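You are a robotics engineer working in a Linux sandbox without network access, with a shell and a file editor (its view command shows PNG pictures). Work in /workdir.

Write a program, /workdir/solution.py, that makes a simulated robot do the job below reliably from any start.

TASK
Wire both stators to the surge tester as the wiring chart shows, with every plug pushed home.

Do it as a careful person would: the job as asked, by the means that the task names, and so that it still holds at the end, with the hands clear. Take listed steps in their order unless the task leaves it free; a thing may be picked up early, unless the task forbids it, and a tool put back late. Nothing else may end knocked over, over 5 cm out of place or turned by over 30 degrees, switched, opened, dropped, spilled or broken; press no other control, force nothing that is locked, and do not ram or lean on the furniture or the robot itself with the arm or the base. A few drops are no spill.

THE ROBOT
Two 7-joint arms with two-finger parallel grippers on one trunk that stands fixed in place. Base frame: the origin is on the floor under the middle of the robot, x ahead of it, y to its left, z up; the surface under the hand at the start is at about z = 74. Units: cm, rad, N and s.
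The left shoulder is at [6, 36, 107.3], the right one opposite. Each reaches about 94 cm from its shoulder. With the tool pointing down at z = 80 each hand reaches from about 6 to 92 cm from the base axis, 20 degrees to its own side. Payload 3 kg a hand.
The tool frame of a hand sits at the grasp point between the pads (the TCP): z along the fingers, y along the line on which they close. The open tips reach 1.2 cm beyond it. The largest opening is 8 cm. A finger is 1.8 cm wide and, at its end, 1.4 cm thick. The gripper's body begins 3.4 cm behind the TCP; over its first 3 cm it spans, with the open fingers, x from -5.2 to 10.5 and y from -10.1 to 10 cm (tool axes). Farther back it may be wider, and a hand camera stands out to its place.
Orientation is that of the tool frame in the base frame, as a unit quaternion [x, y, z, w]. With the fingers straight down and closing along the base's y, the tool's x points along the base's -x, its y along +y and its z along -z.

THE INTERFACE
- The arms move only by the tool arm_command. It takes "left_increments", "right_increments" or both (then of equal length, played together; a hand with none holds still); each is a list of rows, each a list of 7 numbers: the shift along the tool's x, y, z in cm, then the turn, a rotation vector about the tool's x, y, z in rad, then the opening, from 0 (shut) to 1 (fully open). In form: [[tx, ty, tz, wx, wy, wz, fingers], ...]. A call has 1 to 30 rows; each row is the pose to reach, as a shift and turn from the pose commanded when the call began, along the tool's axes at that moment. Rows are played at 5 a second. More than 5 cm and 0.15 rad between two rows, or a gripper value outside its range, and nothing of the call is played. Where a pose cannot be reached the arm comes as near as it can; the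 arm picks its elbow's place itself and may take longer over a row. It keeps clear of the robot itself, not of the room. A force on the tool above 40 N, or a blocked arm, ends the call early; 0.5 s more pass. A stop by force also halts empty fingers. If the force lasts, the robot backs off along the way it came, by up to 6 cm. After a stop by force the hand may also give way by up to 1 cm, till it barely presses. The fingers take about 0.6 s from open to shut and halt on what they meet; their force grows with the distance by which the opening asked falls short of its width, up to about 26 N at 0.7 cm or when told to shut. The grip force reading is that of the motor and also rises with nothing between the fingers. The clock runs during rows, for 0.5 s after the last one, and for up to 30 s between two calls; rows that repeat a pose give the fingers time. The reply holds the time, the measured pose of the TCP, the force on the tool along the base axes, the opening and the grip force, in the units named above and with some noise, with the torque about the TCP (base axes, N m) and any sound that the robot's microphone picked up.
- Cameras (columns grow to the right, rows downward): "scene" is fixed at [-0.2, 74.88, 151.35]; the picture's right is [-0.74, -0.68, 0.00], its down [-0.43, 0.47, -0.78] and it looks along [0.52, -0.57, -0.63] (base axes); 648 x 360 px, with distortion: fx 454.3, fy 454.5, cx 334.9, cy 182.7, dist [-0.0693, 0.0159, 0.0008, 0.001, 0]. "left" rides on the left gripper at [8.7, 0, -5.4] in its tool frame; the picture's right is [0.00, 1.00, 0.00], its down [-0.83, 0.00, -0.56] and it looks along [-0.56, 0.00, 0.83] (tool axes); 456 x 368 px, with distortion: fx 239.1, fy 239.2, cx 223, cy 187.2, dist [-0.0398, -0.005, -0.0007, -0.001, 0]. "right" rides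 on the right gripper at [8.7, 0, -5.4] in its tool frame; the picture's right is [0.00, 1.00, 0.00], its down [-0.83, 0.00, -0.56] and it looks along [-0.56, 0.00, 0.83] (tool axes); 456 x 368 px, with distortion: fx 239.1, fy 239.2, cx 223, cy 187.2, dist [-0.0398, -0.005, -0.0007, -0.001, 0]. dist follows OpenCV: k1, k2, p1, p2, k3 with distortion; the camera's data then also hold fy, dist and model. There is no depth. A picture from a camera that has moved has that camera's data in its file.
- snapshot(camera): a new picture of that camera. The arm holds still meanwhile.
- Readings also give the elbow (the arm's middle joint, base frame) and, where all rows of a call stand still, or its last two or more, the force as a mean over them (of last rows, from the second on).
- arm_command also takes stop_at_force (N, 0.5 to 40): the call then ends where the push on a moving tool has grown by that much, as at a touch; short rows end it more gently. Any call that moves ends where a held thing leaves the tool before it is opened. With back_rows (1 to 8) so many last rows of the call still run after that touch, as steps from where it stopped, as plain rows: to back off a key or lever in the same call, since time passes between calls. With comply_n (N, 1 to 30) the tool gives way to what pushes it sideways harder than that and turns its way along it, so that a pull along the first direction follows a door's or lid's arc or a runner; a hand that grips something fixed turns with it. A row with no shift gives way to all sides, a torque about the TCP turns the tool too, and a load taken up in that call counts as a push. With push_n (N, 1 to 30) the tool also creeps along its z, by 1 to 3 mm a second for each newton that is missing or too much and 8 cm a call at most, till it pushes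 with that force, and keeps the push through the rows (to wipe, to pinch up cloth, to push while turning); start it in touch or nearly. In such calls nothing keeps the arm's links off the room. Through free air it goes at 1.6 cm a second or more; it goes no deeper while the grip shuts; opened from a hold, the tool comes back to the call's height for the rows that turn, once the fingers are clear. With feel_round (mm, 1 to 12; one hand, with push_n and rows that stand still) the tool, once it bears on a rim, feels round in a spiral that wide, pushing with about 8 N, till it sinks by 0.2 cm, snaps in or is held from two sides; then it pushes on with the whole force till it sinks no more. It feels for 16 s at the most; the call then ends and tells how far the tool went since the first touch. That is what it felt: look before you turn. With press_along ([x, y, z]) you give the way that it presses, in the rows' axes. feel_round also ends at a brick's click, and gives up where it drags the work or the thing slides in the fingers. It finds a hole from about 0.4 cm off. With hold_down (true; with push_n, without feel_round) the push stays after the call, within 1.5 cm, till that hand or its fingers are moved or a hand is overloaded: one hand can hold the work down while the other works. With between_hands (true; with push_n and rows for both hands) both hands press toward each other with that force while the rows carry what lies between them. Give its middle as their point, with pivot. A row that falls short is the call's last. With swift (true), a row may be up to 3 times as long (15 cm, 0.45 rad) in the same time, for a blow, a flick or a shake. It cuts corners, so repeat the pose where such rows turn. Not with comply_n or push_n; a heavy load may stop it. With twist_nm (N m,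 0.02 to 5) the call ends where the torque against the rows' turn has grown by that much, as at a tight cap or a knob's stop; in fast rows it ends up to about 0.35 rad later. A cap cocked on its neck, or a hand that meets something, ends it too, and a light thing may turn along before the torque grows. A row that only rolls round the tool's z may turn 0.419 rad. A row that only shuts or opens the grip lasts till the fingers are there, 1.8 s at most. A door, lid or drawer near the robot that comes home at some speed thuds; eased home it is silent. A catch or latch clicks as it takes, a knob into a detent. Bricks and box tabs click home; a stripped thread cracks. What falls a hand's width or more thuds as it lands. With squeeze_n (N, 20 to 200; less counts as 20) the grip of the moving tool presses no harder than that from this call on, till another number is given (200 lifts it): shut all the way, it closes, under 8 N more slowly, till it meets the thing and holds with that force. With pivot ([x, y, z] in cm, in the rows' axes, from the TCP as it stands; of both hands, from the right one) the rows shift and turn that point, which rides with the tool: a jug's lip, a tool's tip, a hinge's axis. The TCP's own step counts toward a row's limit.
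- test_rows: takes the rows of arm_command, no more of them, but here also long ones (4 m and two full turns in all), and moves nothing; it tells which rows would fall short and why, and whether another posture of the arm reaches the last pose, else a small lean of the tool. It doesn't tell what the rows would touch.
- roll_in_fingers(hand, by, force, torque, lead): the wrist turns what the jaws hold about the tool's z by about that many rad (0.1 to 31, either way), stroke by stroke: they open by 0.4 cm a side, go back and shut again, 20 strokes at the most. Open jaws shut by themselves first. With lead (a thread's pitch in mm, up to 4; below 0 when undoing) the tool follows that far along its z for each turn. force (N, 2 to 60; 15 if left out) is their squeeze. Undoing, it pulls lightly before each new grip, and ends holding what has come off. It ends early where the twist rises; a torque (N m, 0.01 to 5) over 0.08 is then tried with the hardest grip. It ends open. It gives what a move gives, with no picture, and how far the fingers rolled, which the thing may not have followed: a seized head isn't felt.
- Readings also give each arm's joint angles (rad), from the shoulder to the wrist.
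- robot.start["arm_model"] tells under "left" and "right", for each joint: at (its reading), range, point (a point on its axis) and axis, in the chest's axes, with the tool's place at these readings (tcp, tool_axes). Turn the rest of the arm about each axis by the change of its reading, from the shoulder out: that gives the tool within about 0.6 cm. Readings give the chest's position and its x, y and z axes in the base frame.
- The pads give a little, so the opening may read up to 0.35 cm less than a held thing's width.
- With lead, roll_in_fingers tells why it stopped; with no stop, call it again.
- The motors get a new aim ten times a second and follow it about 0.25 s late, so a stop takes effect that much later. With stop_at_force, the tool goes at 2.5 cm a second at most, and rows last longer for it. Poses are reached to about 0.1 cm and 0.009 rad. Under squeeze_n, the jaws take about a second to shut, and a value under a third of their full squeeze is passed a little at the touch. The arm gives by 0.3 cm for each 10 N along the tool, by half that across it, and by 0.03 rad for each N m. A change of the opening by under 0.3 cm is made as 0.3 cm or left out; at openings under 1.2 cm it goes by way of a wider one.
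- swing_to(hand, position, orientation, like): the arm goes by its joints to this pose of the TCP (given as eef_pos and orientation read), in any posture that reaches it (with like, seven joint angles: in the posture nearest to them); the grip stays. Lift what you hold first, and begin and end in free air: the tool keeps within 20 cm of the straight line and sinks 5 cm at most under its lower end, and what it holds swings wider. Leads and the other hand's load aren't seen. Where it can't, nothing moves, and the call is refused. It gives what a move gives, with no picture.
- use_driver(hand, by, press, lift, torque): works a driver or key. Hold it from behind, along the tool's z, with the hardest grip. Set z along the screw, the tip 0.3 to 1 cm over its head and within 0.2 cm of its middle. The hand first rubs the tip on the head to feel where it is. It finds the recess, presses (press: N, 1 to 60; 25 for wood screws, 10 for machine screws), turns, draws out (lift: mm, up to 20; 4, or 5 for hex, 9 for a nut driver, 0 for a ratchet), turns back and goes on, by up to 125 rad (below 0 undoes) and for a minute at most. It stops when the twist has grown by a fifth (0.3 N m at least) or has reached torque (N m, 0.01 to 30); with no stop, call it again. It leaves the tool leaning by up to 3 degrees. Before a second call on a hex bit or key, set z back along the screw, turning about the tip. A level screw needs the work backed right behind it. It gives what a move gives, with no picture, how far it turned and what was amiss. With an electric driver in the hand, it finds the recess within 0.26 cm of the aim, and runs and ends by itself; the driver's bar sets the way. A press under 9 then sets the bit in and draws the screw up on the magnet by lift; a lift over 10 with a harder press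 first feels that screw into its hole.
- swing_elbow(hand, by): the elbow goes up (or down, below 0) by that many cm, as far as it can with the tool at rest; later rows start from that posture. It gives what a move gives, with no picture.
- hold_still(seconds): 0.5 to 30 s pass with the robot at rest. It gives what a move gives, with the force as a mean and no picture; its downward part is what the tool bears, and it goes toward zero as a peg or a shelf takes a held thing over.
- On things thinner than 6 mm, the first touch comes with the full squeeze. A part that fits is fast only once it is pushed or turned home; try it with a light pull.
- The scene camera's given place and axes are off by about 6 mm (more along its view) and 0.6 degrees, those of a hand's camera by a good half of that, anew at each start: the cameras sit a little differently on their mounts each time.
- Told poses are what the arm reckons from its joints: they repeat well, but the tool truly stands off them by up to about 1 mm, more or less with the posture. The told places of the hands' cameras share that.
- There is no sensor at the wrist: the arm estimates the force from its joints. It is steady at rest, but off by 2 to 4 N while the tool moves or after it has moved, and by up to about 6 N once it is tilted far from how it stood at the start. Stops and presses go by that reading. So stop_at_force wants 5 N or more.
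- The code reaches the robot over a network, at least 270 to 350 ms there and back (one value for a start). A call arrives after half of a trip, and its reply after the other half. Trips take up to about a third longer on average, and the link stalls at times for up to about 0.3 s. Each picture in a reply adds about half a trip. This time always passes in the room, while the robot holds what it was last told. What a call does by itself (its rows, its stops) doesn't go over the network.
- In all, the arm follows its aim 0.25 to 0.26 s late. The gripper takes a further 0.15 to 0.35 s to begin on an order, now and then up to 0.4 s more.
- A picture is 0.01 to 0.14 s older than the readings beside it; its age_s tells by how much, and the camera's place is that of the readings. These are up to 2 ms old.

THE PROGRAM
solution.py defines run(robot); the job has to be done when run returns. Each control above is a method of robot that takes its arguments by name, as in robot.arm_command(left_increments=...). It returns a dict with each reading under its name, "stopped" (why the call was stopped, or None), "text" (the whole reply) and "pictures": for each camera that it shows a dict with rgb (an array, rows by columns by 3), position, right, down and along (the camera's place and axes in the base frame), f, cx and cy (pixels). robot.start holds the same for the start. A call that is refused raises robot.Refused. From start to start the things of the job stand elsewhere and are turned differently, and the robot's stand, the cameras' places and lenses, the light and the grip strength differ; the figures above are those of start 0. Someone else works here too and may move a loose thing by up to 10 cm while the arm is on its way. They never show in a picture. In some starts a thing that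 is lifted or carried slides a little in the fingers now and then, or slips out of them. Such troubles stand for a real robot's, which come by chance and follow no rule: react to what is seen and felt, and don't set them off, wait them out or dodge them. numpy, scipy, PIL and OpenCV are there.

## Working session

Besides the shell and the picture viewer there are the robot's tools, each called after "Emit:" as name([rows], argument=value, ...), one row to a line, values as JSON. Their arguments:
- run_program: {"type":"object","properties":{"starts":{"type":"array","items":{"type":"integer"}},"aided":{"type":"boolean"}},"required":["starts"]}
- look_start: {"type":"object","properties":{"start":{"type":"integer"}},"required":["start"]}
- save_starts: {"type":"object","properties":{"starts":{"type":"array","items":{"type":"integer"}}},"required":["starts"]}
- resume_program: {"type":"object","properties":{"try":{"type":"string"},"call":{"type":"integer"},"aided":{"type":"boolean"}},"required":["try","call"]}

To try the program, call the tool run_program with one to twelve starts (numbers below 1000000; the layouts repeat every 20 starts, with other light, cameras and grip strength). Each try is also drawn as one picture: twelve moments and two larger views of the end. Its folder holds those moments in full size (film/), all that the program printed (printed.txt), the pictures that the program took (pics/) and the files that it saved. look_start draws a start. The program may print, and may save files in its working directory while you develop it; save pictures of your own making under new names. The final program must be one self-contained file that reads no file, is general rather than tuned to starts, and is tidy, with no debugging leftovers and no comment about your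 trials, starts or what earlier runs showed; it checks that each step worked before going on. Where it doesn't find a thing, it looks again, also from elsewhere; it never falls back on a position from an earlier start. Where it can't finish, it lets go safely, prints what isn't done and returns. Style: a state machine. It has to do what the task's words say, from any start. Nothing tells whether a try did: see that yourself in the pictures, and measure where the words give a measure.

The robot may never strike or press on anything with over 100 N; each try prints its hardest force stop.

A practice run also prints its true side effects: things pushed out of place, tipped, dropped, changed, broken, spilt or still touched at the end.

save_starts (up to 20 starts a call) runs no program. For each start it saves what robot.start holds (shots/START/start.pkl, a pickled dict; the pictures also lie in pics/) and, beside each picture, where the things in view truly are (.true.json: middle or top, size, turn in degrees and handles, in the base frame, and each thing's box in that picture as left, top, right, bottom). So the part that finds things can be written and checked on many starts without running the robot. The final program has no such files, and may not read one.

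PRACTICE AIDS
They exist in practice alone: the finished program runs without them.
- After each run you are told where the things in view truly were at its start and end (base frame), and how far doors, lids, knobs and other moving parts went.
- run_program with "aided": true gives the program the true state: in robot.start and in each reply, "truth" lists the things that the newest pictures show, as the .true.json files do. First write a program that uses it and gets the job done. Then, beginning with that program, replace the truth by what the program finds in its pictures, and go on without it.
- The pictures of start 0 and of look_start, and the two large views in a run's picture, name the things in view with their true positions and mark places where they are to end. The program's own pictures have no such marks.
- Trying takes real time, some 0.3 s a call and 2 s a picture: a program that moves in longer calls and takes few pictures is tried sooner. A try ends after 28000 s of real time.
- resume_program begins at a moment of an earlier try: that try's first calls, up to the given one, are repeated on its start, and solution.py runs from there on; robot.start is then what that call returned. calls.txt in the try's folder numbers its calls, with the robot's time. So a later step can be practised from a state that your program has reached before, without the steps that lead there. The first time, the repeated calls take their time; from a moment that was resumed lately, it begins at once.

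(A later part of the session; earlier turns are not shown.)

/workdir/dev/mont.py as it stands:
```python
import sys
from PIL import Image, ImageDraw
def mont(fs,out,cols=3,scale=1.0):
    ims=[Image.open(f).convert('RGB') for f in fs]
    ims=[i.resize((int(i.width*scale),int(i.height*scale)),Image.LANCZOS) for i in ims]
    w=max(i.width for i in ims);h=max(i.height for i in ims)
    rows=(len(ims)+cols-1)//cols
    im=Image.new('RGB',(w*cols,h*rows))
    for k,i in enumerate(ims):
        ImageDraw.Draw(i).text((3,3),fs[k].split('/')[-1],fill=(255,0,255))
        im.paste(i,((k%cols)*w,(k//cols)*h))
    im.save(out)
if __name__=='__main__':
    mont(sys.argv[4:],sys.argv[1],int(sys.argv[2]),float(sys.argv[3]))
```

```bash
cd /workdir; cat dev/debug.py dev/build.py dev/lib.py; cat dev/parts/30_sockets.py
```

```text
# ================= practice wrapper (not part of the final program) =================
import pickle, base64, time, traceback
np.set_printoptions(precision=2, suppress=True, linewidth=200)
LOG = open('log.txt', 'w')
class Spy:
    def __init__(s, r, n0=0):
        s.r, s.n, s.start, s.Refused, s.t, s.truth = r, n0, r.start, r.Refused, 0, []
    def __getattr__(s, name):
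        def call(**k):
            out = getattr(s.r, name)(**k); s.n += 1; s.t = out.get('t', s.t)
            if 'truth' in out: s.truth = out['truth']
            if name == 'snapshot':
                s.last = 'c%03d_%s' % (s.n, k['camera']); p = out['pictures'][k['camera']]
                log('   pic', s.last)
            if out.get('stopped'): log('   STOPPED', out['stopped'][:150])
            if 'heard:' in out.get('text', ''): log('   heard', out['text'].partition('heard:')[2][:40].strip())
            return out
        return call
def log(*a):
    print('%d %.0f' % (SPY.n, SPY.t), *a, file=LOG, flush=True)
def truth_near(p, d=3):
    c = [(np.linalg.norm(np.array(t['centre']) - p), t) for t in SPY.truth if 'tilt' in t and 'plug' in t['name']]
    c = min(c, key=lambda x: x[0], default=None)
    return (c[1]['centre'], c[1]['tilt']) if c and c[0] < d else None
def show(p):
    return None if not p else '%s ax%s s%.2f' % (p.middle, p.axis, p.support)
def wrap(owner, name, after):
    f = owner[name] if isinstance(owner, dict) else getattr(owner, name)
    def g(*a, **k):
        out = f(*a, **k); after(out, *a, **k); return out
    g.__name__ = name
    owner.__setitem__(name, g) if isinstance(owner, dict) else setattr(owner, name, g)
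G = globals()
wrap(G, 'find_hanging', lambda o, *a: log('   hanging', show(o), o and ('centre', o.at([0, 0, .4]), truth_near(o.middle))))
wrap(G, 'find_chart', lambda o, *a: log('   chart', o))
wrap(G, 'read_chart', lambda o, *a: log('   wiring', o))
wrap(G, 'unbroken', lambda o, v, w, c, *a: log('   unbroken', v.hand, c, round(o, 2)) if o < .3 else None)
wrap(Job, 'measure_rows', lambda o, j, h: log('   rows', h, j.rows[h], j.arms.mount_error[h] * [1, 1, 1, 100, 100, 100], j.white[h]))
def _held(o, j, v, g):
    w = o and o.carried_by(*j.arms.pose(v.hand))
    log('   held', v.hand, show(o), 'w', j.arms.width(v.hand), o and ('centre', w.at([0, 0, .4]), 'tilt %.0f' % np.degrees(np.arccos(-w.axis[2])), truth_near(w.middle)))
wrap(Job, 'measure_held', _held)
wrap(Job, 'note_failure', lambda o, j, r: log('   FAILURE', str(r)[:100]))
wrap(Job, 'sight_socket', lambda o, j, v, e: (setattr(SPY, 'socket', o), log('   socket', e, o - j.socket(v.hand, e))))
def _shift(o, A, h, by, *a):
    if np.any(by) and h in JOB.held: log('   shift', by, 'tip', JOB.tip(h) - getattr(SPY, 'socket', 0), 'F', A.force(h), truth_near(JOB.tip(h), 5))
wrap(Arms, 'shift', _shift)
wrap(Arms, 'grip', lambda o, A, h, w: log('   grip', h, w, '->', A.width(h), A.reading[h + '_grip_force'], A.pose(h)[0], 'F', A.force(h)))
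STATES = {}
def spy_state(name):
    f = getattr(Job, name)
    def g(j, *a):
        d = {k: v for k, v in j.__dict__.items() if k != 'arms'}
        pack = lambda x: ({'_cls': type(x).__name__, **{k: pack(v) for k, v in x.__dict__.items()}} if isinstance(x, (Plug, Grasp)) else
                          {k: pack(v) for k, v in x.items()} if isinstance(x, dict) else tuple(map(pack, x)) if isinstance(x, tuple) else x)
        STATES[SPY.n, name] = pickle.dumps((pack(d), pack(a), dict(j.arms.opening), j.arms.mount_error, {k: v for k, v in j.arms.reading.items() if k not in ('pictures', 'truth')}))
        pickle.dump(STATES, open('states.pkl', 'wb'))
        extra = (a[0].hand, 'back', a[0].back, 'cost %.1f' % a[0].cost, a[0].pose[0], 'z', a[0].pose[1][:, 2]) if name == 'pick_up' else ''
        log('STATE', name, j.link, *extra)
        if name == 'choose_lead' and len(j.filled) >= 2 * STOP_AFTER: raise GiveUp('practice stop')
        return f(j, *a)
    setattr(Job, name, g)
for n in STATE_NAMES: spy_state(n)
def unpack(x):
    if isinstance(x, dict) and '_cls' in x:
        o = object.__new__(G[x['_cls']]); o.__dict__.update({k: unpack(v) for k, v in x.items() if k != '_cls'}); return o
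    return {k: unpack(v) for k, v in x.items()} if isinstance(x, dict) else tuple(map(unpack, x)) if isinstance(x, tuple) else x
_init = Job.__init__
def run(robot):
    global SPY, JOB
    SPY = Spy(robot); t0 = time.time()
    if RESUME:
        n, name, blob = RESUME; d, a, opening, mount, reading = pickle.loads(base64.b64decode(blob))
        SPY.n = n; SPY.start = reading
    JOB = job = Job(SPY); first = job.survey
    if RESUME:
        job.__dict__.update(unpack(d)); job.arms.opening, job.arms.mount_error = opening, mount
        first = lambda: getattr(job, name)(*unpack(a))
    try:
        job.run(first)
    except GiveUp as reason:
        print('Not done:', reason); log('GIVEUP', reason)
    except Exception:
        print(traceback.format_exc()[-900:]); log(traceback.format_exc())
    print('filled', len(job.filled), 'real', round(time.time() - t0))
"""build.py [final] | [stop=N] [resume=run:call:state] [extra=file]"""
import sys,glob,pickle,base64,re
src=''.join(open(f).read() for f in sorted(glob.glob('/workdir/dev/parts/*.py')))
a=dict(x.split('=') if '=' in x else (x,1) for x in sys.argv[1:])
if 'final' not in a:
    res=None
    if 'resume' in a:
        r,n,name=a['resume'].split(':'); S=pickle.load(open(glob.glob('/workdir/runs/%s*/states.pkl'%r)[0],'rb'))
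        res=(int(n),name,base64.b64encode(S[int(n),name]).decode())
    names=[n for n in 'survey study_chart take_stock choose_lead pick_up hang_up take_hanging hand_over bring_down plug_in unplug inspect search lay_down put_back'.split() if 'def %s(self'%n in src]
    src+='\nRESUME=%r\nSTOP_AFTER=%s\nSTATE_NAMES=%r\n'%(res,a.get('stop',99),names)+open('/workdir/dev/debug.py').read()
    if 'extra' in a: src+=open(a['extra']).read()
compile(src,'solution','exec'); open('/workdir/solution.py','w').write(src)
import glob,json,numpy as np
from PIL import Image, ImageDraw
src=''.join(open(f).read() for f in sorted(glob.glob('/workdir/dev/parts/*.py')))
exec(compile(src,'parts','exec'))
def pic(f):
    f=f[:-4] if f.endswith('.png') else f
    d=json.load(open(f+'.json')); d['rgb']=np.array(Image.open(f+'.png').convert('RGB')); return d
np.set_printoptions(precision=3,suppress=True,linewidth=160)
def draw_plug(v,plug,size=70,zoom=4):
    c=v.project(plug.middle); x0,y0=int(c[0]-size/2),int(c[1]-size/2)
    im=Image.fromarray(v.rgb.astype(np.uint8)).crop((x0,y0,x0+size,y0+size)).resize((size*zoom,)*2,Image.BICUBIC); d=ImageDraw.Draw(im)
    loc,_=outline(v,plug)
    for p in list(v.project(plug.at(loc)))+[v.project(plug.tip)]:
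        x,y=(p[0]-x0+.5)*zoom,(p[1]-y0+.5)*zoom; d.ellipse([x-1,y-1,x+1,y+1],fill=(0,255,255))
    return np.array(im)
def sheet(tiles,out,cols):
    h=max(t.shape[0] for t in tiles); w=max(t.shape[1] for t in tiles)
    o=np.zeros((h*((len(tiles)+cols-1)//cols),w*cols,3),np.uint8)
    for k,t in enumerate(tiles): o[k//cols*h:k//cols*h+t.shape[0],k%cols*w:k%cols*w+t.shape[1]]=t
    Image.fromarray(o).save(out)
ERR0={'left':np.array([-0.032,0.148,0.109,0.0004,0.001,0.003]),'right':np.array([0.051,-0.28,0.533,-0.004,0.002,0.006])}


# ---------------------------------------------------------------- sockets

RING_TINT = {"dark": (-1, -1, -1), "red": (1, -1, 0), "yellow": (0.5, 0.5, -1), "blue": (-1, 0, 1), "green": (-1, 1, 0)}


def socket_places(row, pose):
    """The eight sockets of a row whose pose is x, y, z and yaw."""
    return pose[:3] + ALONG_ROW[row][:, None] * heading(pose[3] + np.pi / 2)


def ring_tint(row, index):
    return "dark" if row == "tester" else COLOURS[index % 4]


def ring_match(image, row, tint, step):
    """How much a view from above looks like a socket's ring around each of its points, from -1 to 1."""
    inner, outer = RING_RADII[row]
    radius = np.linalg.norm(level_grid(np.zeros(3), 1.3, 1.3, step), axis=-1)
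    soft = max(step, 0.12)
    ring = np.clip((outer - radius) / soft + 0.5, 0, 1) * np.clip((radius - inner) / soft + 0.5, 0, 1)
    weight = ((radius < 1.3) & (radius > 0.3)).astype(np.float32)
    ring = ((ring - (ring * weight).sum() / weight.sum()) * weight).astype(np.float32)
    value = image @ np.float32(RING_TINT[tint])
    total = cv2.filter2D(value, -1, weight)
    spread = cv2.filter2D(value * value, -1, weight) - total * total / weight.sum()
    return cv2.filter2D(value, -1, ring) / np.sqrt((np.maximum(spread, 0) + 9 * weight.sum()) * (ring * ring).sum())


def search_row(view, row):
    """The best fitting pose of a row of sockets anywhere in a picture, and how well it fits."""
    step = 0.15
    z = TABLE_Z + ROW_HEIGHT[row]
    grid = level_grid(view.at_height(view.centre, z), 30, 36, step)
    image = view.sample(grid)
    match = {tint: cv2.dilate(ring_match(image, row, tint, step), np.ones((3, 3))) * view.sees(grid, 8)
             for tint in {ring_tint(row, k) for k in range(8)}}
    best = (-1.0, None)
    for yaw in np.radians(np.arange(-45, 45.1, 0.75)):
        score = 0
        for k, offset in enumerate(socket_places(row, np.array([0, 0, 0, yaw]))):
            shift = np.float32([[1, 0, -round(offset[1] / step)], [0, 1, -round(offset[0] / step)]])
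            score = score + cv2.warpAffine(match[ring_tint(row, k)], shift, grid.shape[1::-1], flags=cv2.INTER_NEAREST)
        peak = np.unravel_index(np.argmax(score), score.shape)
        if score[peak] / 8 > best[0]:
            best = (score[peak] / 8, np.r_[grid[peak], yaw])
    return best[1], best[0]


def find_rings(view, row, pose, reach, least=0.78):
    """The pixels of those rings of a row that show within reach of their expected places, by socket index."""
    step, found = 0.06, {}
    for k, place in enumerate(socket_places(row, pose)):
        if not view.sees(level_grid(place, 1.3, 1.3, 1.3)).all():
            continue
        grid = level_grid(place, reach + 1.4, reach + 1.4, step)
        match = ring_match(view.sample(grid), row, ring_tint(row, k), step)
        near = np.linalg.norm(grid - place, axis=-1) <= reach
        i, j = np.unravel_index(np.argmax(np.where(near, match, -1)), match.shape)
        if match[i, j] >= max(least, match[i - 1:i + 2, j - 1:j + 2].max()):
            shift = [0.5 * (a - c) / (a - 2 * b + c) for a, b, c in (match[i - 1:i + 2, j], match[i, j - 1:j + 2])]
            found[k] = view.project(grid[i, j] + step * np.r_[shift, 0])
    return found


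def calibrate(sightings, rows):
    """A camera's mount error and the rows' poses from (view, row, rings) sightings, with the misfit in pixels."""
    def unpack(values):
        return values[:6], {row: values[6 + 4 * k:10 + 4 * k] for k, row in enumerate(SOCKETS)}

    def misfit(values):
        mount_error, poses = unpack(values)
        errors = [mount_error[:3] / 0.3 * 0.2, mount_error[3:] / 0.006 * 0.2,
                  [(poses[row][2] - TABLE_Z - ROW_HEIGHT[row]) / 0.2 * 0.2 for row in SOCKETS]]
        for view, row, rings in sightings:
            view.correct(mount_error)
            errors += [view.project(socket_places(row, poses[row])[k]) - pixel for k, pixel in rings.items()]
        return np.concatenate(errors)

    fit = least_squares(misfit, np.concatenate([np.zeros(6)] + [rows[row] for row in SOCKETS]), loss="soft_l1", f_scale=0.4)
    return *unpack(fit.x), np.sqrt(np.mean(misfit(fit.x) ** 2))


def white_level(view, pose):
    """The colour of the tester's light grey deck."""
    places = socket_places("tester", pose) - 2.4 * heading(pose[3])
    return np.median(view.sample(np.array([level_grid(place, 0.6, 1.5, 0.3).reshape(-1, 3) for place in places])), (0, 1))
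```

```bash
cd /workdir; wc runs/011_start*/log.txt; grep -n "STATE\|stopped\|force" runs/011_start9/log.txt | cut -c1-220 | tail -60
```

```text
  157  1890 10784 runs/011_start0/log.txt
  188  2339 13495 runs/011_start3/log.txt
  312  3691 21586 runs/011_start5/log.txt
  227  2356 14016 runs/011_start9/log.txt
  884 10276 59881 total
1:0 0 STATE survey None
16:28 59 STATE study_chart None
20:30 63 STATE choose_lead None
26:33 68 STATE pick_up (0, 0, 'red') left back 0.3 cost 0.0 [54.38 21.97 75.35] z [ 0.  0. -1.]
29:38 79 STATE hang_up (0, 0, 'red')
30:40 87 STATE take_hanging (0, 0, 'red')
42:49 99 STATE take_stock (0, 0, 'red')
43:49 99 STATE hand_over (0, 0, 'red')
45:52 112 STATE take_hanging (0, 0, 'red')
61:66 132 STATE take_hanging (0, 0, 'red')
79:78 143 STATE take_stock (0, 0, 'red')
80:78 143 STATE hang_up (0, 0, 'red')
81:79 146 STATE take_hanging (0, 0, 'red')
107:98 169 STATE take_hanging (0, 0, 'red')
127:114 189 STATE take_hanging (0, 0, 'red')
145:128 206 STATE take_stock (0, 0, 'red')
146:128 206 STATE bring_down (0, 0, 'red')
147:129 209 STATE plug_in (0, 0, 'red')
164:149 234    STOPPED stopped in row 1 (right hand): the force on the tool passed its limit at 41 N (the readings are from after the stop); the commanded pose is now the me
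165:149 234    FAILURE stopped in row 1 (right hand): the force on the tool passed its limit at 41 N (the readings are from
166:149 234 STATE take_stock (0, 0, 'red')
167:149 234 STATE bring_down (0, 0, 'red')
168:149 234 STATE plug_in (0, 0, 'red')
172:155 241    STOPPED stopped in row 2 (right hand): the force on the tool passed its limit at 40 N (the readings are from after the stop); the commanded pose is now the me
173:155 241    FAILURE stopped in row 2 (right hand): the force on the tool passed its limit at 40 N (the readings are from
174:155 241 STATE take_stock (0, 0, 'red')
175:155 241 STATE bring_down (0, 0, 'red')
176:155 241 STATE plug_in (0, 0, 'red')
177:156 244    STOPPED stopped in row 8 (left hand): the force on the tool passed its limit at 937 N (the readings are from after the stop); the commanded pose is now the me
178:156 244    FAILURE stopped in row 8 (left hand): the force on the tool passed its limit at 937 N (the readings are from
179:156 244 STATE take_stock (0, 0, 'red')
180:156 244 STATE hang_up (0, 0, 'red')
181:157 249 STATE take_hanging (0, 0, 'red')
215:182 283 STATE take_hanging (0, 0, 'red')
```

```bash
cd /workdir; sed -n 26,190p runs/011_start9/log.txt | grep -v "pic c" | cut -c1-230
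```

```text
33 68 STATE pick_up (0, 0, 'red') left back 0.3 cost 0.0 [54.38 21.97 75.35] z [ 0.  0. -1.]
38 79    grip left 0 -> 1.12 28.9 [54.32 22.12 75.34] F [-1.   0.9  0.1]
38 79 STATE hang_up (0, 0, 'red')
40 87 STATE take_hanging (0, 0, 'red')
42 90    hanging [58.5   1.03 99.72] ax[ 0.04 -0.05 -1.  ] s0.94 ('centre', array([58.52,  1.01, 99.32]), ([58.7, 1.0, 99.1], 4))
43 90    hanging [58.4   1.2  99.78] ax[ 0.03 -0.04 -1.  ] s0.94 ('centre', array([58.42,  1.18, 99.38]), ([58.7, 1.2, 99.1], 3))
45 95    hanging [58.75  1.63 99.71] ax[ 0.02 -0.04 -1.  ] s0.86 ('centre', array([58.76,  1.62, 99.31]), ([58.6, 1.6, 99.1], 3))
47 96    hanging [58.72  1.62 99.68] ax[ 0.02 -0.04 -1.  ] s0.89 ('centre', array([58.73,  1.61, 99.28]), ([58.6, 1.6, 99.1], 3))
48 99    grip right 0 -> 1.15 29.1 [ 58.43   0.67 100.68] F [-1.4  0.5  0.2]
49 99    held right [-0.19 -0.01  0.95] ax[-0.47 -0.01  0.88] s0.75 w 1.15 ('centre', array([58.7 ,  0.63, 99.35]), 'tilt 2', ([58.6, 0.6, 99.2], 1))
49 99 STATE take_stock (0, 0, 'red')
49 99 STATE hand_over (0, 0, 'red')
51 110    grip left 4 -> 4.0 0.1 [ 54.08   2.9  108.66] F [-1.1  1.8 -0.4]
52 112 STATE take_hanging (0, 0, 'red')
54 115    hanging [ 52.72  -0.06 105.38] ax[ 0.39  0.2  -0.9 ] s0.88 ('centre', array([ 52.88,   0.02, 105.02]), None)
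55 115    hanging [ 52.69  -0.08 105.32] ax[ 0.38  0.21 -0.9 ] s0.91 ('centre', array([ 52.84,   0.01, 104.96]), None)
57 120    hanging [ 55.79   2.72 107.16] ax[ 0.11 -0.15 -0.98] s0.72 ('centre', array([ 55.83,   2.66, 106.76]), None)
59 122    hanging [ 52.42   1.43 106.31] ax[ 0.12 -0.29 -0.95] s0.72 ('centre', array([ 52.47,   1.32, 105.93]), None)
61 124    hanging [ 56.64   0.66 105.62] ax[ 0.07 -0.27 -0.96] s0.65 ('centre', array([ 56.66,   0.56, 105.24]), None)
63 128    grip left 0 -> 0.27 28.8 [ 56.28   1.16 107.58] F [-4.1 -0.7 -0.3]
64 128    held left None w 0.27 None
64 128    FAILURE the hanging plug could not be gripped
65 130    grip left 7 -> 6.97 0.0 [ 56.28   1.16 107.58] F [-4.1 -0.8 -0.2]
66 132 STATE take_hanging (0, 0, 'red')
68 135    hanging None None
69 135    hanging None None
71 137    hanging None None
72 137    hanging None None
74 140    hanging None None
75 140    hanging None None
77 143    hanging None None
78 143    hanging None None
78 143    FAILURE the hanging plug was not seen
78 143 STATE take_stock (0, 0, 'red')
78 143 STATE hang_up (0, 0, 'red')
79 146 STATE take_hanging (0, 0, 'red')
81 148    hanging None None
82 148    hanging None None
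84 152    hanging None None
85 152    hanging None None
87 154    hanging None None
88 154    hanging [ 61.18  -2.93 103.95] ax[ 0.35  0.35 -0.87] s0.89 ('centre', array([ 61.32,  -2.79, 103.61]), ([60.4, -2.8, 103.3], 28))
89 154    hanging None None
90 154    hanging [ 50.35  -0.43 103.24] ax[-0.07  0.44 -0.9 ] s0.79 ('centre', array([ 50.32,  -0.26, 102.88]), ([50.5, -0.1, 102.6], 27))
92 158    hanging [ 52.94  -0.26 103.12] ax[ 0.11  0.38 -0.92] s0.91 ('centre', array([ 52.99,  -0.11, 102.75]), ([53.4, -0.4, 102.5], 26))
93 158    hanging [ 53.08  -0.28 103.13] ax[ 0.14  0.36 -0.92] s0.91 ('centre', array([ 53.13,  -0.14, 102.76]), ([53.6, -0.4, 102.5], 26))
95 163    hanging None None
96 165    grip left 0 -> 0.0 22.4 [ 52.38   0.38 104.29] F [-4.6 -1.3 -0.2]
96 165    FAILURE the hanging plug could not be gripped
97 167    grip left 7 -> 7.0 0.1 [ 52.38   0.38 104.29] F [-4.7 -1.3 -0.3]
98 169 STATE take_hanging (0, 0, 'red')
100 171    hanging [ 53.5   -0.83 103.55] ax[ 0.18  0.34 -0.92] s0.86 ('centre', array([ 53.57,  -0.69, 103.18]), ([54.3, -0.8, 102.5], 26))
101 171    hanging [ 51.85  -0.39 104.95] ax[ 0.43  0.15 -0.89] s0.89 ('centre', array([ 52.02,  -0.33, 104.59]), None)
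103 175    hanging [ 51.85  -0.38 104.95] ax[ 0.43  0.15 -0.89] s0.89 ('centre', array([ 52.02,  -0.31, 104.59]), None)
104 175    hanging [ 51.85  -0.39 104.95] ax[ 0.43  0.15 -0.89] s0.89 ('centre', array([ 52.02,  -0.33, 104.59]), None)
106 179    hanging [ 54.32  -1.35 103.53] ax[ 0.41  0.17 -0.9 ] s0.53 ('centre', array([ 54.48,  -1.28, 103.17]), ([54.2, -0.7, 102.5], 26))
108 181    hanging [ 53.93  -1.79 105.88] ax[ 0.08  0.13 -0.99] s0.51 ('centre', array([ 53.96,  -1.74, 105.48]), None)
110 182    hanging [ 53.97  -1.97 106.31] ax[ 0.07  0.15 -0.99] s0.51 ('centre', array([ 54.  ,  -1.91, 105.91]), None)
111 185    grip left 0 -> 0.46 28.9 [ 54.16  -0.88 106.35] F [-3.1 -0.1 -1.6]
112 185    held left None w 0.46 None
112 185    FAILURE the hanging plug could not be gripped
113 187    grip left 7 -> 7.02 0.1 [ 54.15  -0.89 106.35] F [-3.1  0.  -1.5]
114 189 STATE take_hanging (0, 0, 'red')
116 192    hanging [ 53.96  -2.61 105.65] ax[ 0.47  0.09 -0.88] s0.91 ('centre', array([ 54.15,  -2.58, 105.3 ]), None)
117 192    hanging [ 55.35  -2.46 103.53] ax[ 0.19  0.32 -0.93] s0.90 ('centre', array([ 55.43,  -2.33, 103.16]), ([55.9, -2.4, 102.6], 24))
119 195    hanging [ 54.27  -0.99 102.87] ax[ 0.07  0.42 -0.9 ] s0.91 ('centre', array([ 54.3 ,  -0.82, 102.51]), ([54.4, -0.8, 102.5], 26))
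120 195    hanging [ 54.28  -0.99 102.86] ax[ 0.07  0.42 -0.9 ] s0.91 ('centre', array([ 54.31,  -0.82, 102.5 ]), ([54.4, -0.8, 102.5], 26))
122 200    hanging [ 55.74  -1.02 102.97] ax[ 0.15  0.43 -0.89] s0.91 ('centre', array([ 55.81,  -0.84, 102.61]), ([55.7, -0.8, 102.6], 27))
124 202    hanging [ 55.23  -0.78 102.73] ax[ 0.06  0.47 -0.88] s0.86 ('centre', array([ 55.25,  -0.59, 102.38]), ([55.3, -0.6, 102.6], 26))
126 203    hanging [ 55.1   -0.81 102.97] ax[ 0.07  0.44 -0.9 ] s0.93 ('centre', array([ 55.13,  -0.63, 102.61]), ([55.1, -0.5, 102.6], 26))
127 206    grip left 0 -> 1.14 29.2 [ 54.67  -0.43 104.04] F [-2.4 -1.2  1. ]
128 206    held left [-0.27  0.11  0.82] ax[-0.47  0.02  0.88] s0.86 w 1.14 ('centre', array([ 54.88,   0.  , 102.87]), 'tilt 23', ([54.8, 0.1, 102.8], 23))
128 206 STATE take_stock (0, 0, 'red')
128 206 STATE bring_down (0, 0, 'red')
129 209 STATE plug_in (0, 0, 'red')
131 213    held right [-0.36  0.01  1.07] ax[-0.45  0.02  0.89] s0.77 w 1.14 ('centre', array([72.65,  9.29, 83.8 ]), 'tilt 2', ([72.6, 9.2, 83.8], 1))
131 213    socket ('tester', 0) [-0.03 -0.    0.  ]
135 218    shift [-0.   -0.   -0.96] tip [ 0.06  0.14 -0.13] F [-3.5 24.7 25.5] ([73.0, 8.5, 81.9], 1)
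136 219    shift [-0.   -0.   -0.18] tip [ 0.06  0.14 -0.13] F [-5.6 23.9 29. ] ([73.0, 8.5, 81.9], 1)
137 221    shift [0.   0.   1.98] tip [ 0.11 -0.2   1.09] F [-2.4 21.6 17.9] ([73.1, 8.2, 83.1], 1)
138 221    held right [-0.22 -0.02  1.04] ax[-0.46  0.01  0.89] s0.61 w 1.14 ('centre', array([73.11,  8.26, 83.12]), 'tilt 1', ([73.1, 8.2, 83.1], 1))
138 221    socket ('tester', 0) [-0.01 -0.01  0.  ]
142 226    shift [-0.   -0.   -0.88] tip [ 0.14  0.03 -0.14] F [-5.9 24.3 25.2] ([73.0, 8.4, 81.8], 1)
143 227    shift [-0.   -0.   -0.19] tip [ 0.12  0.04 -0.28] F [-3.7 27.  22.4] ([72.9, 8.4, 81.6], 1)
144 228    shift [-0.   -0.   -0.15] tip [ 0.14  0.04 -0.42] F [-6.9 24.4 25.6] ([73.0, 8.4, 81.5], 1)
145 229    shift [-0.   -0.   -0.15] tip [ 0.12  0.03 -0.48] F [-6.7 24.2 27.6] ([72.9, 8.4, 81.4], 1)
146 230    shift [-0.   -0.   -0.15] tip [ 0.13  0.02 -0.57] F [-6.3 22.6 29.3] ([72.9, 8.4, 81.3], 1)
147 231    shift [-0.   -0.   -0.15] tip [ 0.13  0.02 -0.61] F [-6.7 21.6 30.4] ([72.9, 8.4, 81.3], 1)
148 232    shift [-0.   -0.   -0.15] tip [ 0.14  0.05 -0.66] F [-7.7 22.8 31.3] ([73.0, 8.4, 81.2], 1)
149 234    STOPPED stopped in row 1 (right hand): the force on the tool passed its limit at 41 N (the readings are from after the stop); the commanded pose is now the me
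149 234    FAILURE stopped in row 1 (right hand): the force on the tool passed its limit at 41 N (the readings are from
149 234 STATE take_stock (0, 0, 'red')
149 234 STATE bring_down (0, 0, 'red')
149 234 STATE plug_in (0, 0, 'red')
151 236    held right [-0.26  0.02  1.08] ax[-0.46  0.02  0.89] s0.81 w 1.14 ('centre', array([72.74,  9.35, 84.1 ]), 'tilt 1', ([72.7, 9.3, 84.1], 0))
151 236    socket ('tester', 0) [ 0.   -0.02  0.  ]
155 241    STOPPED stopped in row 2 (right hand): the force on the tool passed its limit at 40 N (the readings are from after the stop); the commanded pose is now the me
155 241    FAILURE stopped in row 2 (right hand): the force on the tool passed its limit at 40 N (the readings are from
155 241 STATE take_stock (0, 0, 'red')
155 241 STATE bring_down (0, 0, 'red')
155 241 STATE plug_in (0, 0, 'red')
156 244    STOPPED stopped in row 8 (left hand): the force on the tool passed its limit at 937 N (the readings are from after the stop); the commanded pose is now the me
156 244    FAILURE stopped in row 8 (left hand): the force on the tool passed its limit at 937 N (the readings are from
156 244 STATE take_stock (0, 0, 'red')
156 244 STATE hang_up (0, 0, 'red')
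157 249 STATE take_hanging (0, 0, 'red')
159 251    hanging [ 44.74  -2.89 103.9 ] ax[-0.45 -0.02 -0.9 ] s0.71 ('centre', array([ 44.56,  -2.9 , 103.54]), None)
160 251    hanging [ 44.24  -2.99 102.49] ax[-0.41 -0.03 -0.91] s0.70 ('centre', array([ 44.07,  -3.01, 102.12]), None)
162 255    hanging [ 44.4   -2.74 102.54] ax[-0.46  0.03 -0.89] s0.74 ('centre', array([ 44.22,  -2.72, 102.19]), None)
163 255    hanging [ 43.83  -2.45 103.03] ax[-0.43  0.   -0.9 ] s0.75 ('centre', array([ 43.66,  -2.45, 102.67]), None)
```

View /workdir/runs/011_start9/film.png

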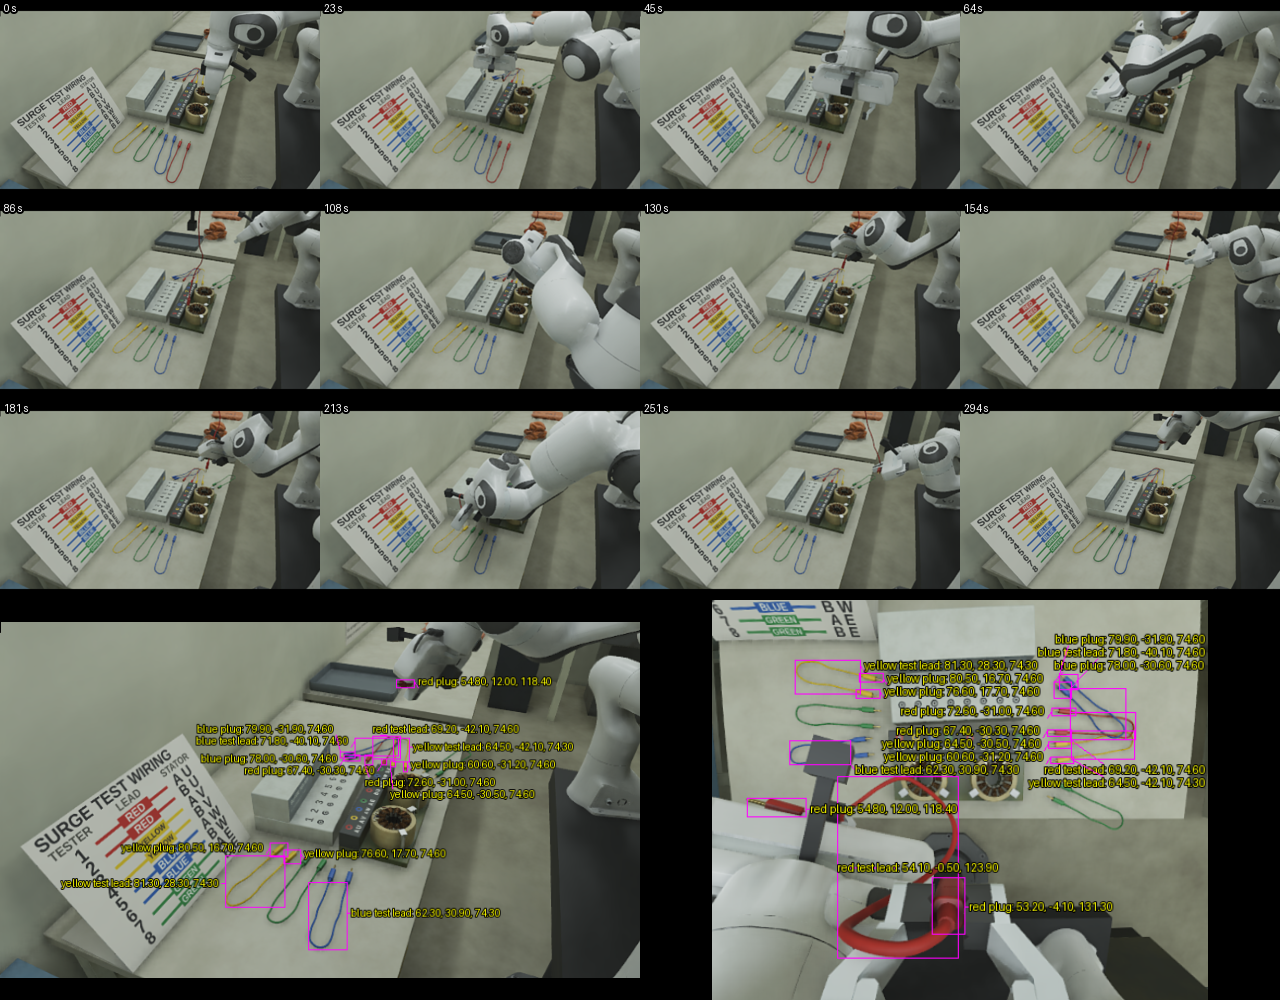

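```bash
cd /workdir; ls runs/011_start9/pics | tr '\n' ' ' | cut -c1-2500; echo; grep -n "pic c" runs/011_start9/log.txt | awk '{print $4}' | tr '\n' ' '; sed -n 125,160p runs/011_start9/calls.txt | cut -c1-250
```

```text
000_left.json 000_left.png 000_right.json 000_right.png 000_scene.json 000_scene.png 004_left.json 004_left.png 006_left.json 006_left.png 009_left.json 009_left.png 011_left.json 011_left.png 014_left.json 014_left.png 016_left.json 016_left.png 022_right.json 022_right.png 024_right.json 024_right.png 027_right.json 027_right.png 029_right.json 029_right.png 032_right.json 032_right.png 034_right.json 034_right.png 038_left.json 038_left.png 041_left.json 041_left.png 042_right.json 042_right.png 046_left.json 046_left.png 054_right.json 054_right.png 055_right.json 055_right.png 058_right.json 058_right.png 061_right.json 061_right.png 063_right.json 063_right.png 070_left.json 070_left.png 071_left.json 071_left.png 073_left.json 073_left.png 076_left.json 076_left.png 078_left.json 078_left.png 081_left.json 081_left.png 086_left.json 086_left.png 087_left.json 087_left.png 090_left.json 090_left.png 091_left.json 091_left.png 093_left.json 093_left.png 094_left.json 094_left.png 096_left.json 096_left.png 097_left.json 097_left.png 101_left.json 101_left.png 102_left.json 102_left.png 104_left.json 104_left.png 105_left.json 105_left.png 108_left.json 108_left.png 109_left.json 109_left.png 110_left.json 110_left.png 111_left.json 111_left.png 113_left.json 113_left.png 114_left.json 114_left.png 117_left.json 117_left.png 122_left.json 122_left.png 123_left.json 123_left.png 126_left.json 126_left.png 127_left.json 127_left.png 129_left.json 129_left.png 132_left.json 132_left.png 134_left.json 134_left.png 136_left.json 136_left.png 141_left.json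 141_left.png 142_left.json 142_left.png 144_left.json 144_left.png 145_left.json 145_left.png 147_left.json 147_left.png 149_left.json 149_left.png 152_left.json 152_left.png 154_left.json 154_left.png 158_right.json 158_right.png 165_right.json 165_right.png 179_right.json 179_right.png 189_left.json 189_left.png 190_left.json 190_left.png 192_left.json 192_left.png 193_left.json 193_left.png 195_left.json 195_left.png 196_left.json 196_left.png 198_left.json 198_left.png 199_left.json 199_left.png 200_left.json 200_left.png 201_left.json 201_left.png 204_left.json 204_left.png 205_left.json 205_left.png 207_left.json 207_left.png 208_left.json 208_left.png 210_left.json 210_left.png 216_left.json 216_left.png 217_left.json 217_left.png 219_left.json 219_left.png 220_left.json 220_left.png 222_left.json 222_left.png 

c003_left c005_left c007_left c009_left c011_left c013_left c017_right c019_right c021_right c023_right c025_right c027_right c030_left c032_left c033_right c035_left c042_right c043_right c045_right c047_right c049_right c054_left c055_left c057_left c059_left c061_left c064_left c068_left c069_left c071_left c072_left c074_left c075_left c077_left c078_left c081_left c082_left c084_left c085_left c087_left c088_left c089_left c090_left c092_left c093_left c095_left c100_left c101_left c103_left c104_left c106_left c108_left c110_left c112_left c116_left c117_left c119_left c120_left c122_left c124_left c126_left c128_left c131_right c138_right c151_right c159_left c160_left c162_left c163_left c165_left c166_left c168_left c169_left c170_left c171_left c173_left c174_left c176_left c177_left c179_left c184_left c185_left c187_left c188_left c190_left 125 203.2 s arm_command
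126 203.5 s snapshot
127 205.9 s arm_command
128 206.2 s snapshot
129 209.3 s arm_command
130 212.7 s arm_command
131 213.0 s snapshot
132 214.6 s arm_command
133 215.6 s arm_command
134 216.7 s arm_command
135 218.3 s arm_command
136 219.3 s arm_command
137 221.1 s arm_command
138 221.4 s snapshot
139 222.7 s arm_command
140 223.7 s arm_command
141 224.7 s arm_command
142 226.2 s arm_command
143 227.3 s arm_command
144 228.3 s arm_command
145 229.3 s arm_command
146 230.3 s arm_command
147 231.3 s arm_command
148 232.4 s arm_command
149 233.5 s arm_command
150 236.2 s arm_command
151 236.5 s snapshot
152 238.1 s arm_command
153 239.2 s arm_command
154 240.2 s arm_command
155 241.4 s arm_command
156 243.9 s arm_command
157 249.0 s arm_command
158 250.9 s arm_command
159 251.2 s snapshot
160 251.7 s snapshot
```

```bash
cd /workdir; sed -n 26,190p runs/011_start0/log.txt | grep -v "pic c" | cut -c1-200
```

```text
38 74    grip right 0 -> 1.13 25.7 [ 54.1  -24.24  75.41] F [0.7 1.6 0.6]
38 74 STATE hang_up (0, 0, 'red')
40 83 STATE take_hanging (0, 0, 'red')
42 85    hanging [58.87 -0.51 99.77] ax[ 0.02  0.08 -1.  ] s0.98 ('centre', array([58.88, -0.47, 99.37]), ([58.8, -0.5, 99.6], 5))
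43 85    hanging [58.89 -0.81 99.7 ] ax[-0.    0.08 -1.  ] s0.97 ('centre', array([58.89, -0.78, 99.3 ]), ([58.7, -0.8, 99.6], 4))
45 89    hanging [ 59.03  -1.53 100.  ] ax[ 0.03  0.06 -1.  ] s0.85 ('centre', array([59.05, -1.51, 99.6 ]), ([58.9, -1.6, 99.5], 3))
46 92    grip left 0 -> 1.13 26.0 [ 58.57   0.15 100.8 ] F [-1.9 -0.2 -0.6]
47 92    held left [0.15 0.04 0.75] ax[-0.42  0.01  0.91] s0.85 w 1.13 ('centre', array([59.04,  0.2 , 99.79]), 'tilt 4', ([58.9, 0.2, 99.8], 4))
47 92 STATE take_stock (0, 0, 'red')
47 92 STATE hand_over (0, 0, 'red')
49 101    grip right 4 -> 4.02 0.1 [ 53.97  -3.04 108.62] F [-3.9  5.   4.6]
50 103 STATE take_hanging (0, 0, 'red')
52 107    hanging [ 54.1    0.38 104.88] ax[ 0.06 -0.47 -0.88] s0.97 ('centre', array([ 54.12,   0.19, 104.53]), ([54.4, 0.2, 104.2], 30))
53 107    hanging [ 52.72  -0.05 106.12] ax[ 0.36 -0.23 -0.9 ] s0.91 ('centre', array([ 52.86,  -0.14, 105.75]), ([54.4, 0.2, 104.2], 30))
55 111    hanging [ 52.73  -0.02 106.1 ] ax[ 0.37 -0.23 -0.9 ] s0.90 ('centre', array([ 52.87,  -0.11, 105.74]), ([54.4, 0.2, 104.2], 30))
56 111    hanging [ 54.14   0.43 104.81] ax[ 0.05 -0.48 -0.88] s0.96 ('centre', array([ 54.17,   0.24, 104.46]), ([54.4, 0.2, 104.2], 30))
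58 114    hanging [ 52.75  -0.01 106.09] ax[ 0.36 -0.23 -0.9 ] s0.91 ('centre', array([ 52.89,  -0.11, 105.72]), ([54.4, 0.2, 104.2], 30))
59 114    hanging [ 52.72  -0.02 106.11] ax[ 0.37 -0.23 -0.9 ] s0.90 ('centre', array([ 52.87,  -0.11, 105.75]), ([54.4, 0.2, 104.2], 30))
61 119    hanging [ 55.2   -1.38 105.06] ax[ 0.    0.27 -0.96] s0.82 ('centre', array([ 55.2 ,  -1.27, 104.68]), ([54.7, 0.9, 104.1], 29))
63 121    hanging None None
64 123    grip right 0 -> 0.0 19.0 [ 54.86  -1.91 107.2 ] F [-1.2  2.6  3.4]
64 123    FAILURE the hanging plug could not be gripped
65 124    grip right 7 -> 6.94 0.0 [ 54.87  -1.91 107.2 ] F [-1.4  2.8  3.6]
66 127 STATE take_hanging (0, 0, 'red')
68 129    hanging None None
69 129    hanging None None
71 131    hanging None None
72 131    hanging None None
74 134    hanging None None
75 134    hanging [ 55.81   2.12 104.13] ax[ 0.08 -0.44 -0.9 ] s0.95 ('centre', array([ 55.84,   1.94, 103.77]), ([57.3, 2.0, 103.8], 27))
76 134    hanging [ 61.94   1.73 105.49] ax[ 0.35 -0.45 -0.82] s0.96 ('centre', array([ 62.08,   1.55, 105.16]), ([61.8, 1.4, 105.0], 34))
78 138    hanging [ 53.85   1.19 105.99] ax[ 0.28 -0.36 -0.89] s0.89 ('centre', array([ 53.97,   1.04, 105.64]), ([55.0, 0.6, 103.8], 29))
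79 138    hanging [ 54.58   0.84 104.4 ] ax[ 0.03 -0.48 -0.88] s0.90 ('centre', array([ 54.59,   0.64, 104.05]), ([54.8, 0.5, 103.8], 29))
81 142    hanging [ 54.39   0.82 104.44] ax[ 0.06 -0.48 -0.87] s0.94 ('centre', array([ 54.42,   0.63, 104.09]), ([54.6, 0.5, 103.8], 29))
82 142    hanging [ 54.4    0.82 104.43] ax[ 0.06 -0.48 -0.87] s0.93 ('centre', array([ 54.42,   0.63, 104.08]), ([54.6, 0.5, 103.8], 29))
84 146    hanging [ 55.42   0.69 104.17] ax[ 0.12 -0.5  -0.86] s0.76 ('centre', array([ 55.47,   0.49, 103.83]), ([55.4, 0.5, 103.8], 29))
86 148    hanging [ 55.01   0.66 104.17] ax[ 0.06 -0.5  -0.86] s0.69 ('centre', array([ 55.03,   0.46, 103.83]), ([55.0, 0.4, 103.8], 29))
88 149    hanging [ 54.9    0.61 104.3 ] ax[ 0.08 -0.49 -0.87] s0.76 ('centre', array([ 54.93,   0.41, 103.95]), ([54.8, 0.3, 103.8], 29))
89 152    grip right 0 -> 1.13 26.3 [ 54.3    0.34 105.51] F [3.5 1.9 0.3]
90 152    held right [-0.19  0.02  1.01] ax[-0.44  0.02  0.9 ] s0.69 w 1.13 ('centre', array([ 54.63,  -0.39, 104.34]), 'tilt 29', ([54.5, -0.5, 104.1], 28))
90 152 STATE take_stock (0, 0, 'red')
90 152 STATE bring_down (0, 0, 'red')
91 155 STATE plug_in (0, 0, 'red')
93 157    held left [0.09 0.01 0.8 ] ax[-0.43 -0.    0.9 ] s0.83 w 1.13 ('centre', array([59.14, 12.28, 83.89]), 'tilt 1', ([59.1, 12.3, 83.9], 0))
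93 157    socket ('tester', 0) [ 0.01 -0.03  0.  ]
95 161    STOPPED stopped in row 1 (left hand): the force on the tool passed its limit at 42 N (the readings are from after the stop); the commanded pose is now the mea
95 161    FAILURE stopped in row 1 (left hand): the force on the tool passed its limit at 42 N (the readings are from 
95 161 STATE take_stock (0, 0, 'red')
95 161 STATE bring_down (0, 0, 'red')
95 161 STATE plug_in (0, 0, 'red')
97 163    held left [-0.46  0.07  1.62] ax[-0.42  0.    0.91] s0.71 w 1.13 ('centre', array([58.89, 12.33, 83.24]), 'tilt 2', ([58.9, 12.3, 83.4], 2))
97 163    socket ('tester', 0) [ 0.01 -0.03  0.  ]
98 165    STOPPED stopped in row 2 (left hand): the force on the tool passed its limit at 43 N (the readings are from after the stop); the commanded pose is now the mea
98 165    FAILURE stopped in row 2 (left hand): the force on the tool passed its limit at 43 N (the readings are from 
98 165 STATE take_stock (0, 0, 'red')
98 165 STATE bring_down (0, 0, 'red')
98 165 STATE plug_in (0, 0, 'red')
100 168    held left [-0.37  0.05  1.5 ] ax[-0.42 -0.    0.91] s0.74 w 1.13 ('centre', array([59.12, 12.41, 84.02]), 'tilt 1', ([59.1, 12.4, 84.2], 1))
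100 168    socket ('tester', 0) [-0.03 -0.04  0.  ]
101 170    STOPPED stopped in row 3 (left hand): the force on the tool passed its limit at 40 N (the readings are from after the stop); the commanded pose is now the mea
101 170    FAILURE stopped in row 3 (left hand): the force on the tool passed its limit at 40 N (the readings are from 
101 170 STATE take_stock (0, 0, 'red')
101 170 STATE bring_down (0, 0, 'red')
101 170 STATE plug_in (0, 0, 'red')
103 172    held left [-0.41  0.04  1.67] ax[-0.4  -0.    0.92] s0.72 w 1.13 ('centre', array([59.06, 12.4 , 83.79]), 'tilt 2', ([59.1, 12.4, 84.1], 1))
103 172    socket ('tester', 0) [ 0.   -0.05  0.  ]
104 174    STOPPED stopped in row 2 (left hand): the force on the tool passed its limit at 42 N (the readings are from after the stop); the commanded pose is now the mea
104 174    FAILURE stopped in row 2 (left hand): the force on the tool passed its limit at 42 N (the readings are from 
104 174 STATE take_stock (0, 0, 'red')
104 174 STATE bring_down (0, 0, 'red')
104 174 STATE plug_in (0, 0, 'red')
106 176    held left [-0.46  0.02  1.57] ax[-0.41 -0.01  0.91] s0.73 w 1.13 ('centre', array([58.9 , 12.6 , 84.02]), 'tilt 1', ([59.0, 12.6, 84.3], 1))
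106 176    socket ('tester', 0) [-0.02 -0.04  0.  ]
107 178    STOPPED stopped in row 2 (left hand): the force on the tool passed its limit at 42 N (the readings are from after the stop); the commanded pose is now the mea
107 178    FAILURE stopped in row 2 (left hand): the force on the tool passed its limit at 42 N (the readings are from 
107 178 STATE take_stock (0, 0, 'red')
107 178 STATE bring_down (0, 0, 'red')
107 178 STATE plug_in (0, 0, 'red')
109 181    held left [-0.46  0.02  1.5 ] ax[-0.39 -0.01  0.92] s0.75 w 1.13 ('centre', array([58.96, 12.62, 84.02]), 'tilt 3', ([59.0, 12.6, 84.3], 1))
109 181    socket ('tester', 0) [-0.02 -0.05  0.  ]
110 183    STOPPED stopped in row 2 (left hand): the force on the tool passed its limit at 42 N (the readings are from after the stop); the commanded pose is now the mea
110 183    FAILURE stopped in row 2 (left hand): the force on the tool passed its limit at 42 N (the readings are from 
110 183 STATE take_stock (0, 0, 'red')
110 183 STATE bring_down (0, 0, 'red')
110 183 STATE plug_in (0, 0, 'red')
112 185    held left [-0.43  0.07  1.53] ax[-0.46 -0.01  0.89] s0.68 w 1.13 ('centre', array([59.08, 12.43, 83.85]), 'tilt 4', ([59.1, 12.4, 84.1], 5))
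112 185    socket ('tester', 0) [ 0.   -0.03  0.  ]
113 187    STOPPED stopped in row 2 (right hand): the force on the tool passed its limit at 42 N (the readings are from after the stop); the commanded pose is now the me
113 187    FAILURE stopped in row 2 (right hand): the force on the tool passed its limit at 42 N (the readings are from
113 187 STATE take_stock (0, 0, 'red')
113 187 STATE bring_down (0, 0, 'red')
113 187 STATE plug_in (0, 0, 'red')
115 189    held left [-0.31  0.02  1.39] ax[-0.43 -0.01  0.9 ] s0.76 w 1.13 ('centre', array([58.92, 12.69, 84.18]), 'tilt 3', ([58.9, 12.7, 84.3], 2))
115 189    socket ('tester', 0) [ 0.01 -0.04  0.  ]
116 191    STOPPED stopped in row 3 (left hand): the force on the tool passed its limit at 42 N (the readings are from after the stop); the commanded pose is now the mea
116 191 GIVEUP stopped in row 3 (left hand): the force on the tool passed its limit at 42 N (the readings are from after the stop); the commanded pose is now the measured one
```

```bash
cd /workdir; ls runs/011_start0/pics/*.png | tr '\n' ' ' | sed 's#runs/011_start0/pics/##g' | cut -c1-1500; echo; grep -n "pic c" runs/011_start0/log.txt | awk '{print $4}' | tr '\n' ' '; ls runs/011_start0/film
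```

```text
000_left.png 000_right.png 000_scene.png 004_left.png 006_left.png 009_left.png 011_left.png 014_left.png 016_left.png 022_right.png 024_right.png 027_right.png 029_right.png 032_right.png 034_right.png 038_left.png 041_left.png 042_right.png 045_right.png 054_left.png 055_left.png 058_left.png 060_left.png 067_right.png 068_right.png 070_right.png 071_right.png 074_right.png 075_right.png 077_right.png 080_right.png 086_right.png 087_right.png 089_right.png 090_right.png 092_right.png 093_right.png 094_right.png 097_right.png 098_right.png 100_right.png 101_right.png 104_right.png 106_right.png 108_right.png 110_right.png 114_left.png 119_left.png 122_left.png 126_left.png 129_left.png 132_left.png 136_left.png 139_left.png 

c003_left c005_left c007_left c009_left c011_left c013_left c017_right c019_right c021_right c023_right c025_right c027_right c030_left c032_left c033_right c035_right c042_left c043_left c045_left c047_left c052_right c053_right c055_right c056_right c058_right c059_right c061_right c063_right c068_right c069_right c071_right c072_right c074_right c075_right c076_right c078_right c079_right c081_right c082_right c084_right c086_right c088_right c090_right c093_left c097_left c100_left c103_left c106_left c109_left c112_left c115_left 00_0s.png
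01_15s.png
02_34s.png
03_47s.png
04_62s.png
05_81s.png
06_100s.png
07_121s.png
08_138s.png
09_155s.png
10_181s.png
11_191s.png
```

View /workdir/runs/011_start0/film.png

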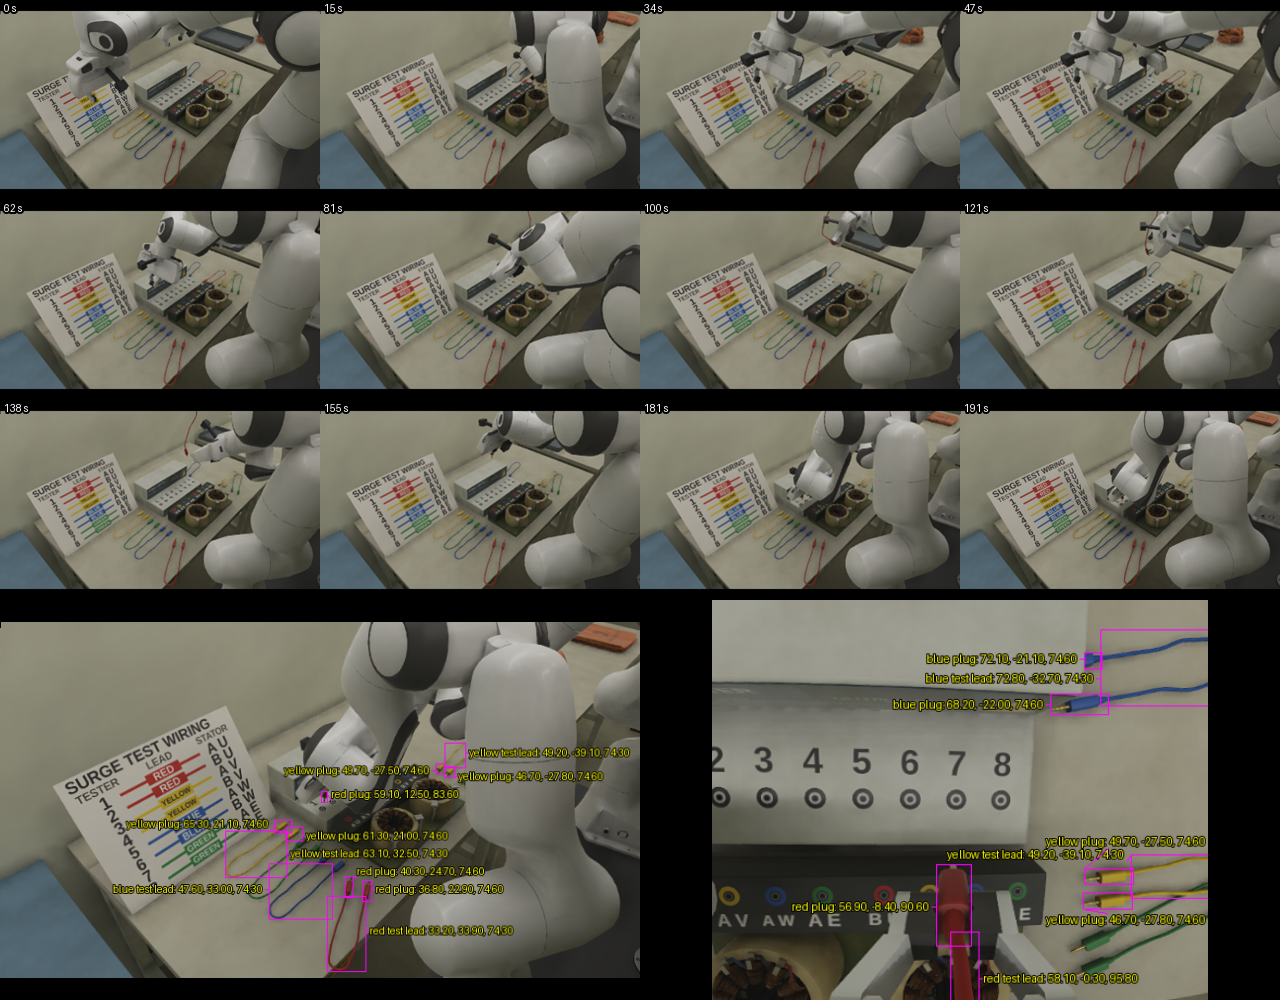

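```bash
cd /workdir; P=runs/011_start0/pics; python3 dev/mont.py /tmp/m.png 3 1 $P/060_left.png $P/067_right.png $P/077_right.png $P/100_right.png $P/104_right.png $P/108_right.png $P/110_right.png $P/114_left.png $P/139_left.png
```

```text
(no output)
```

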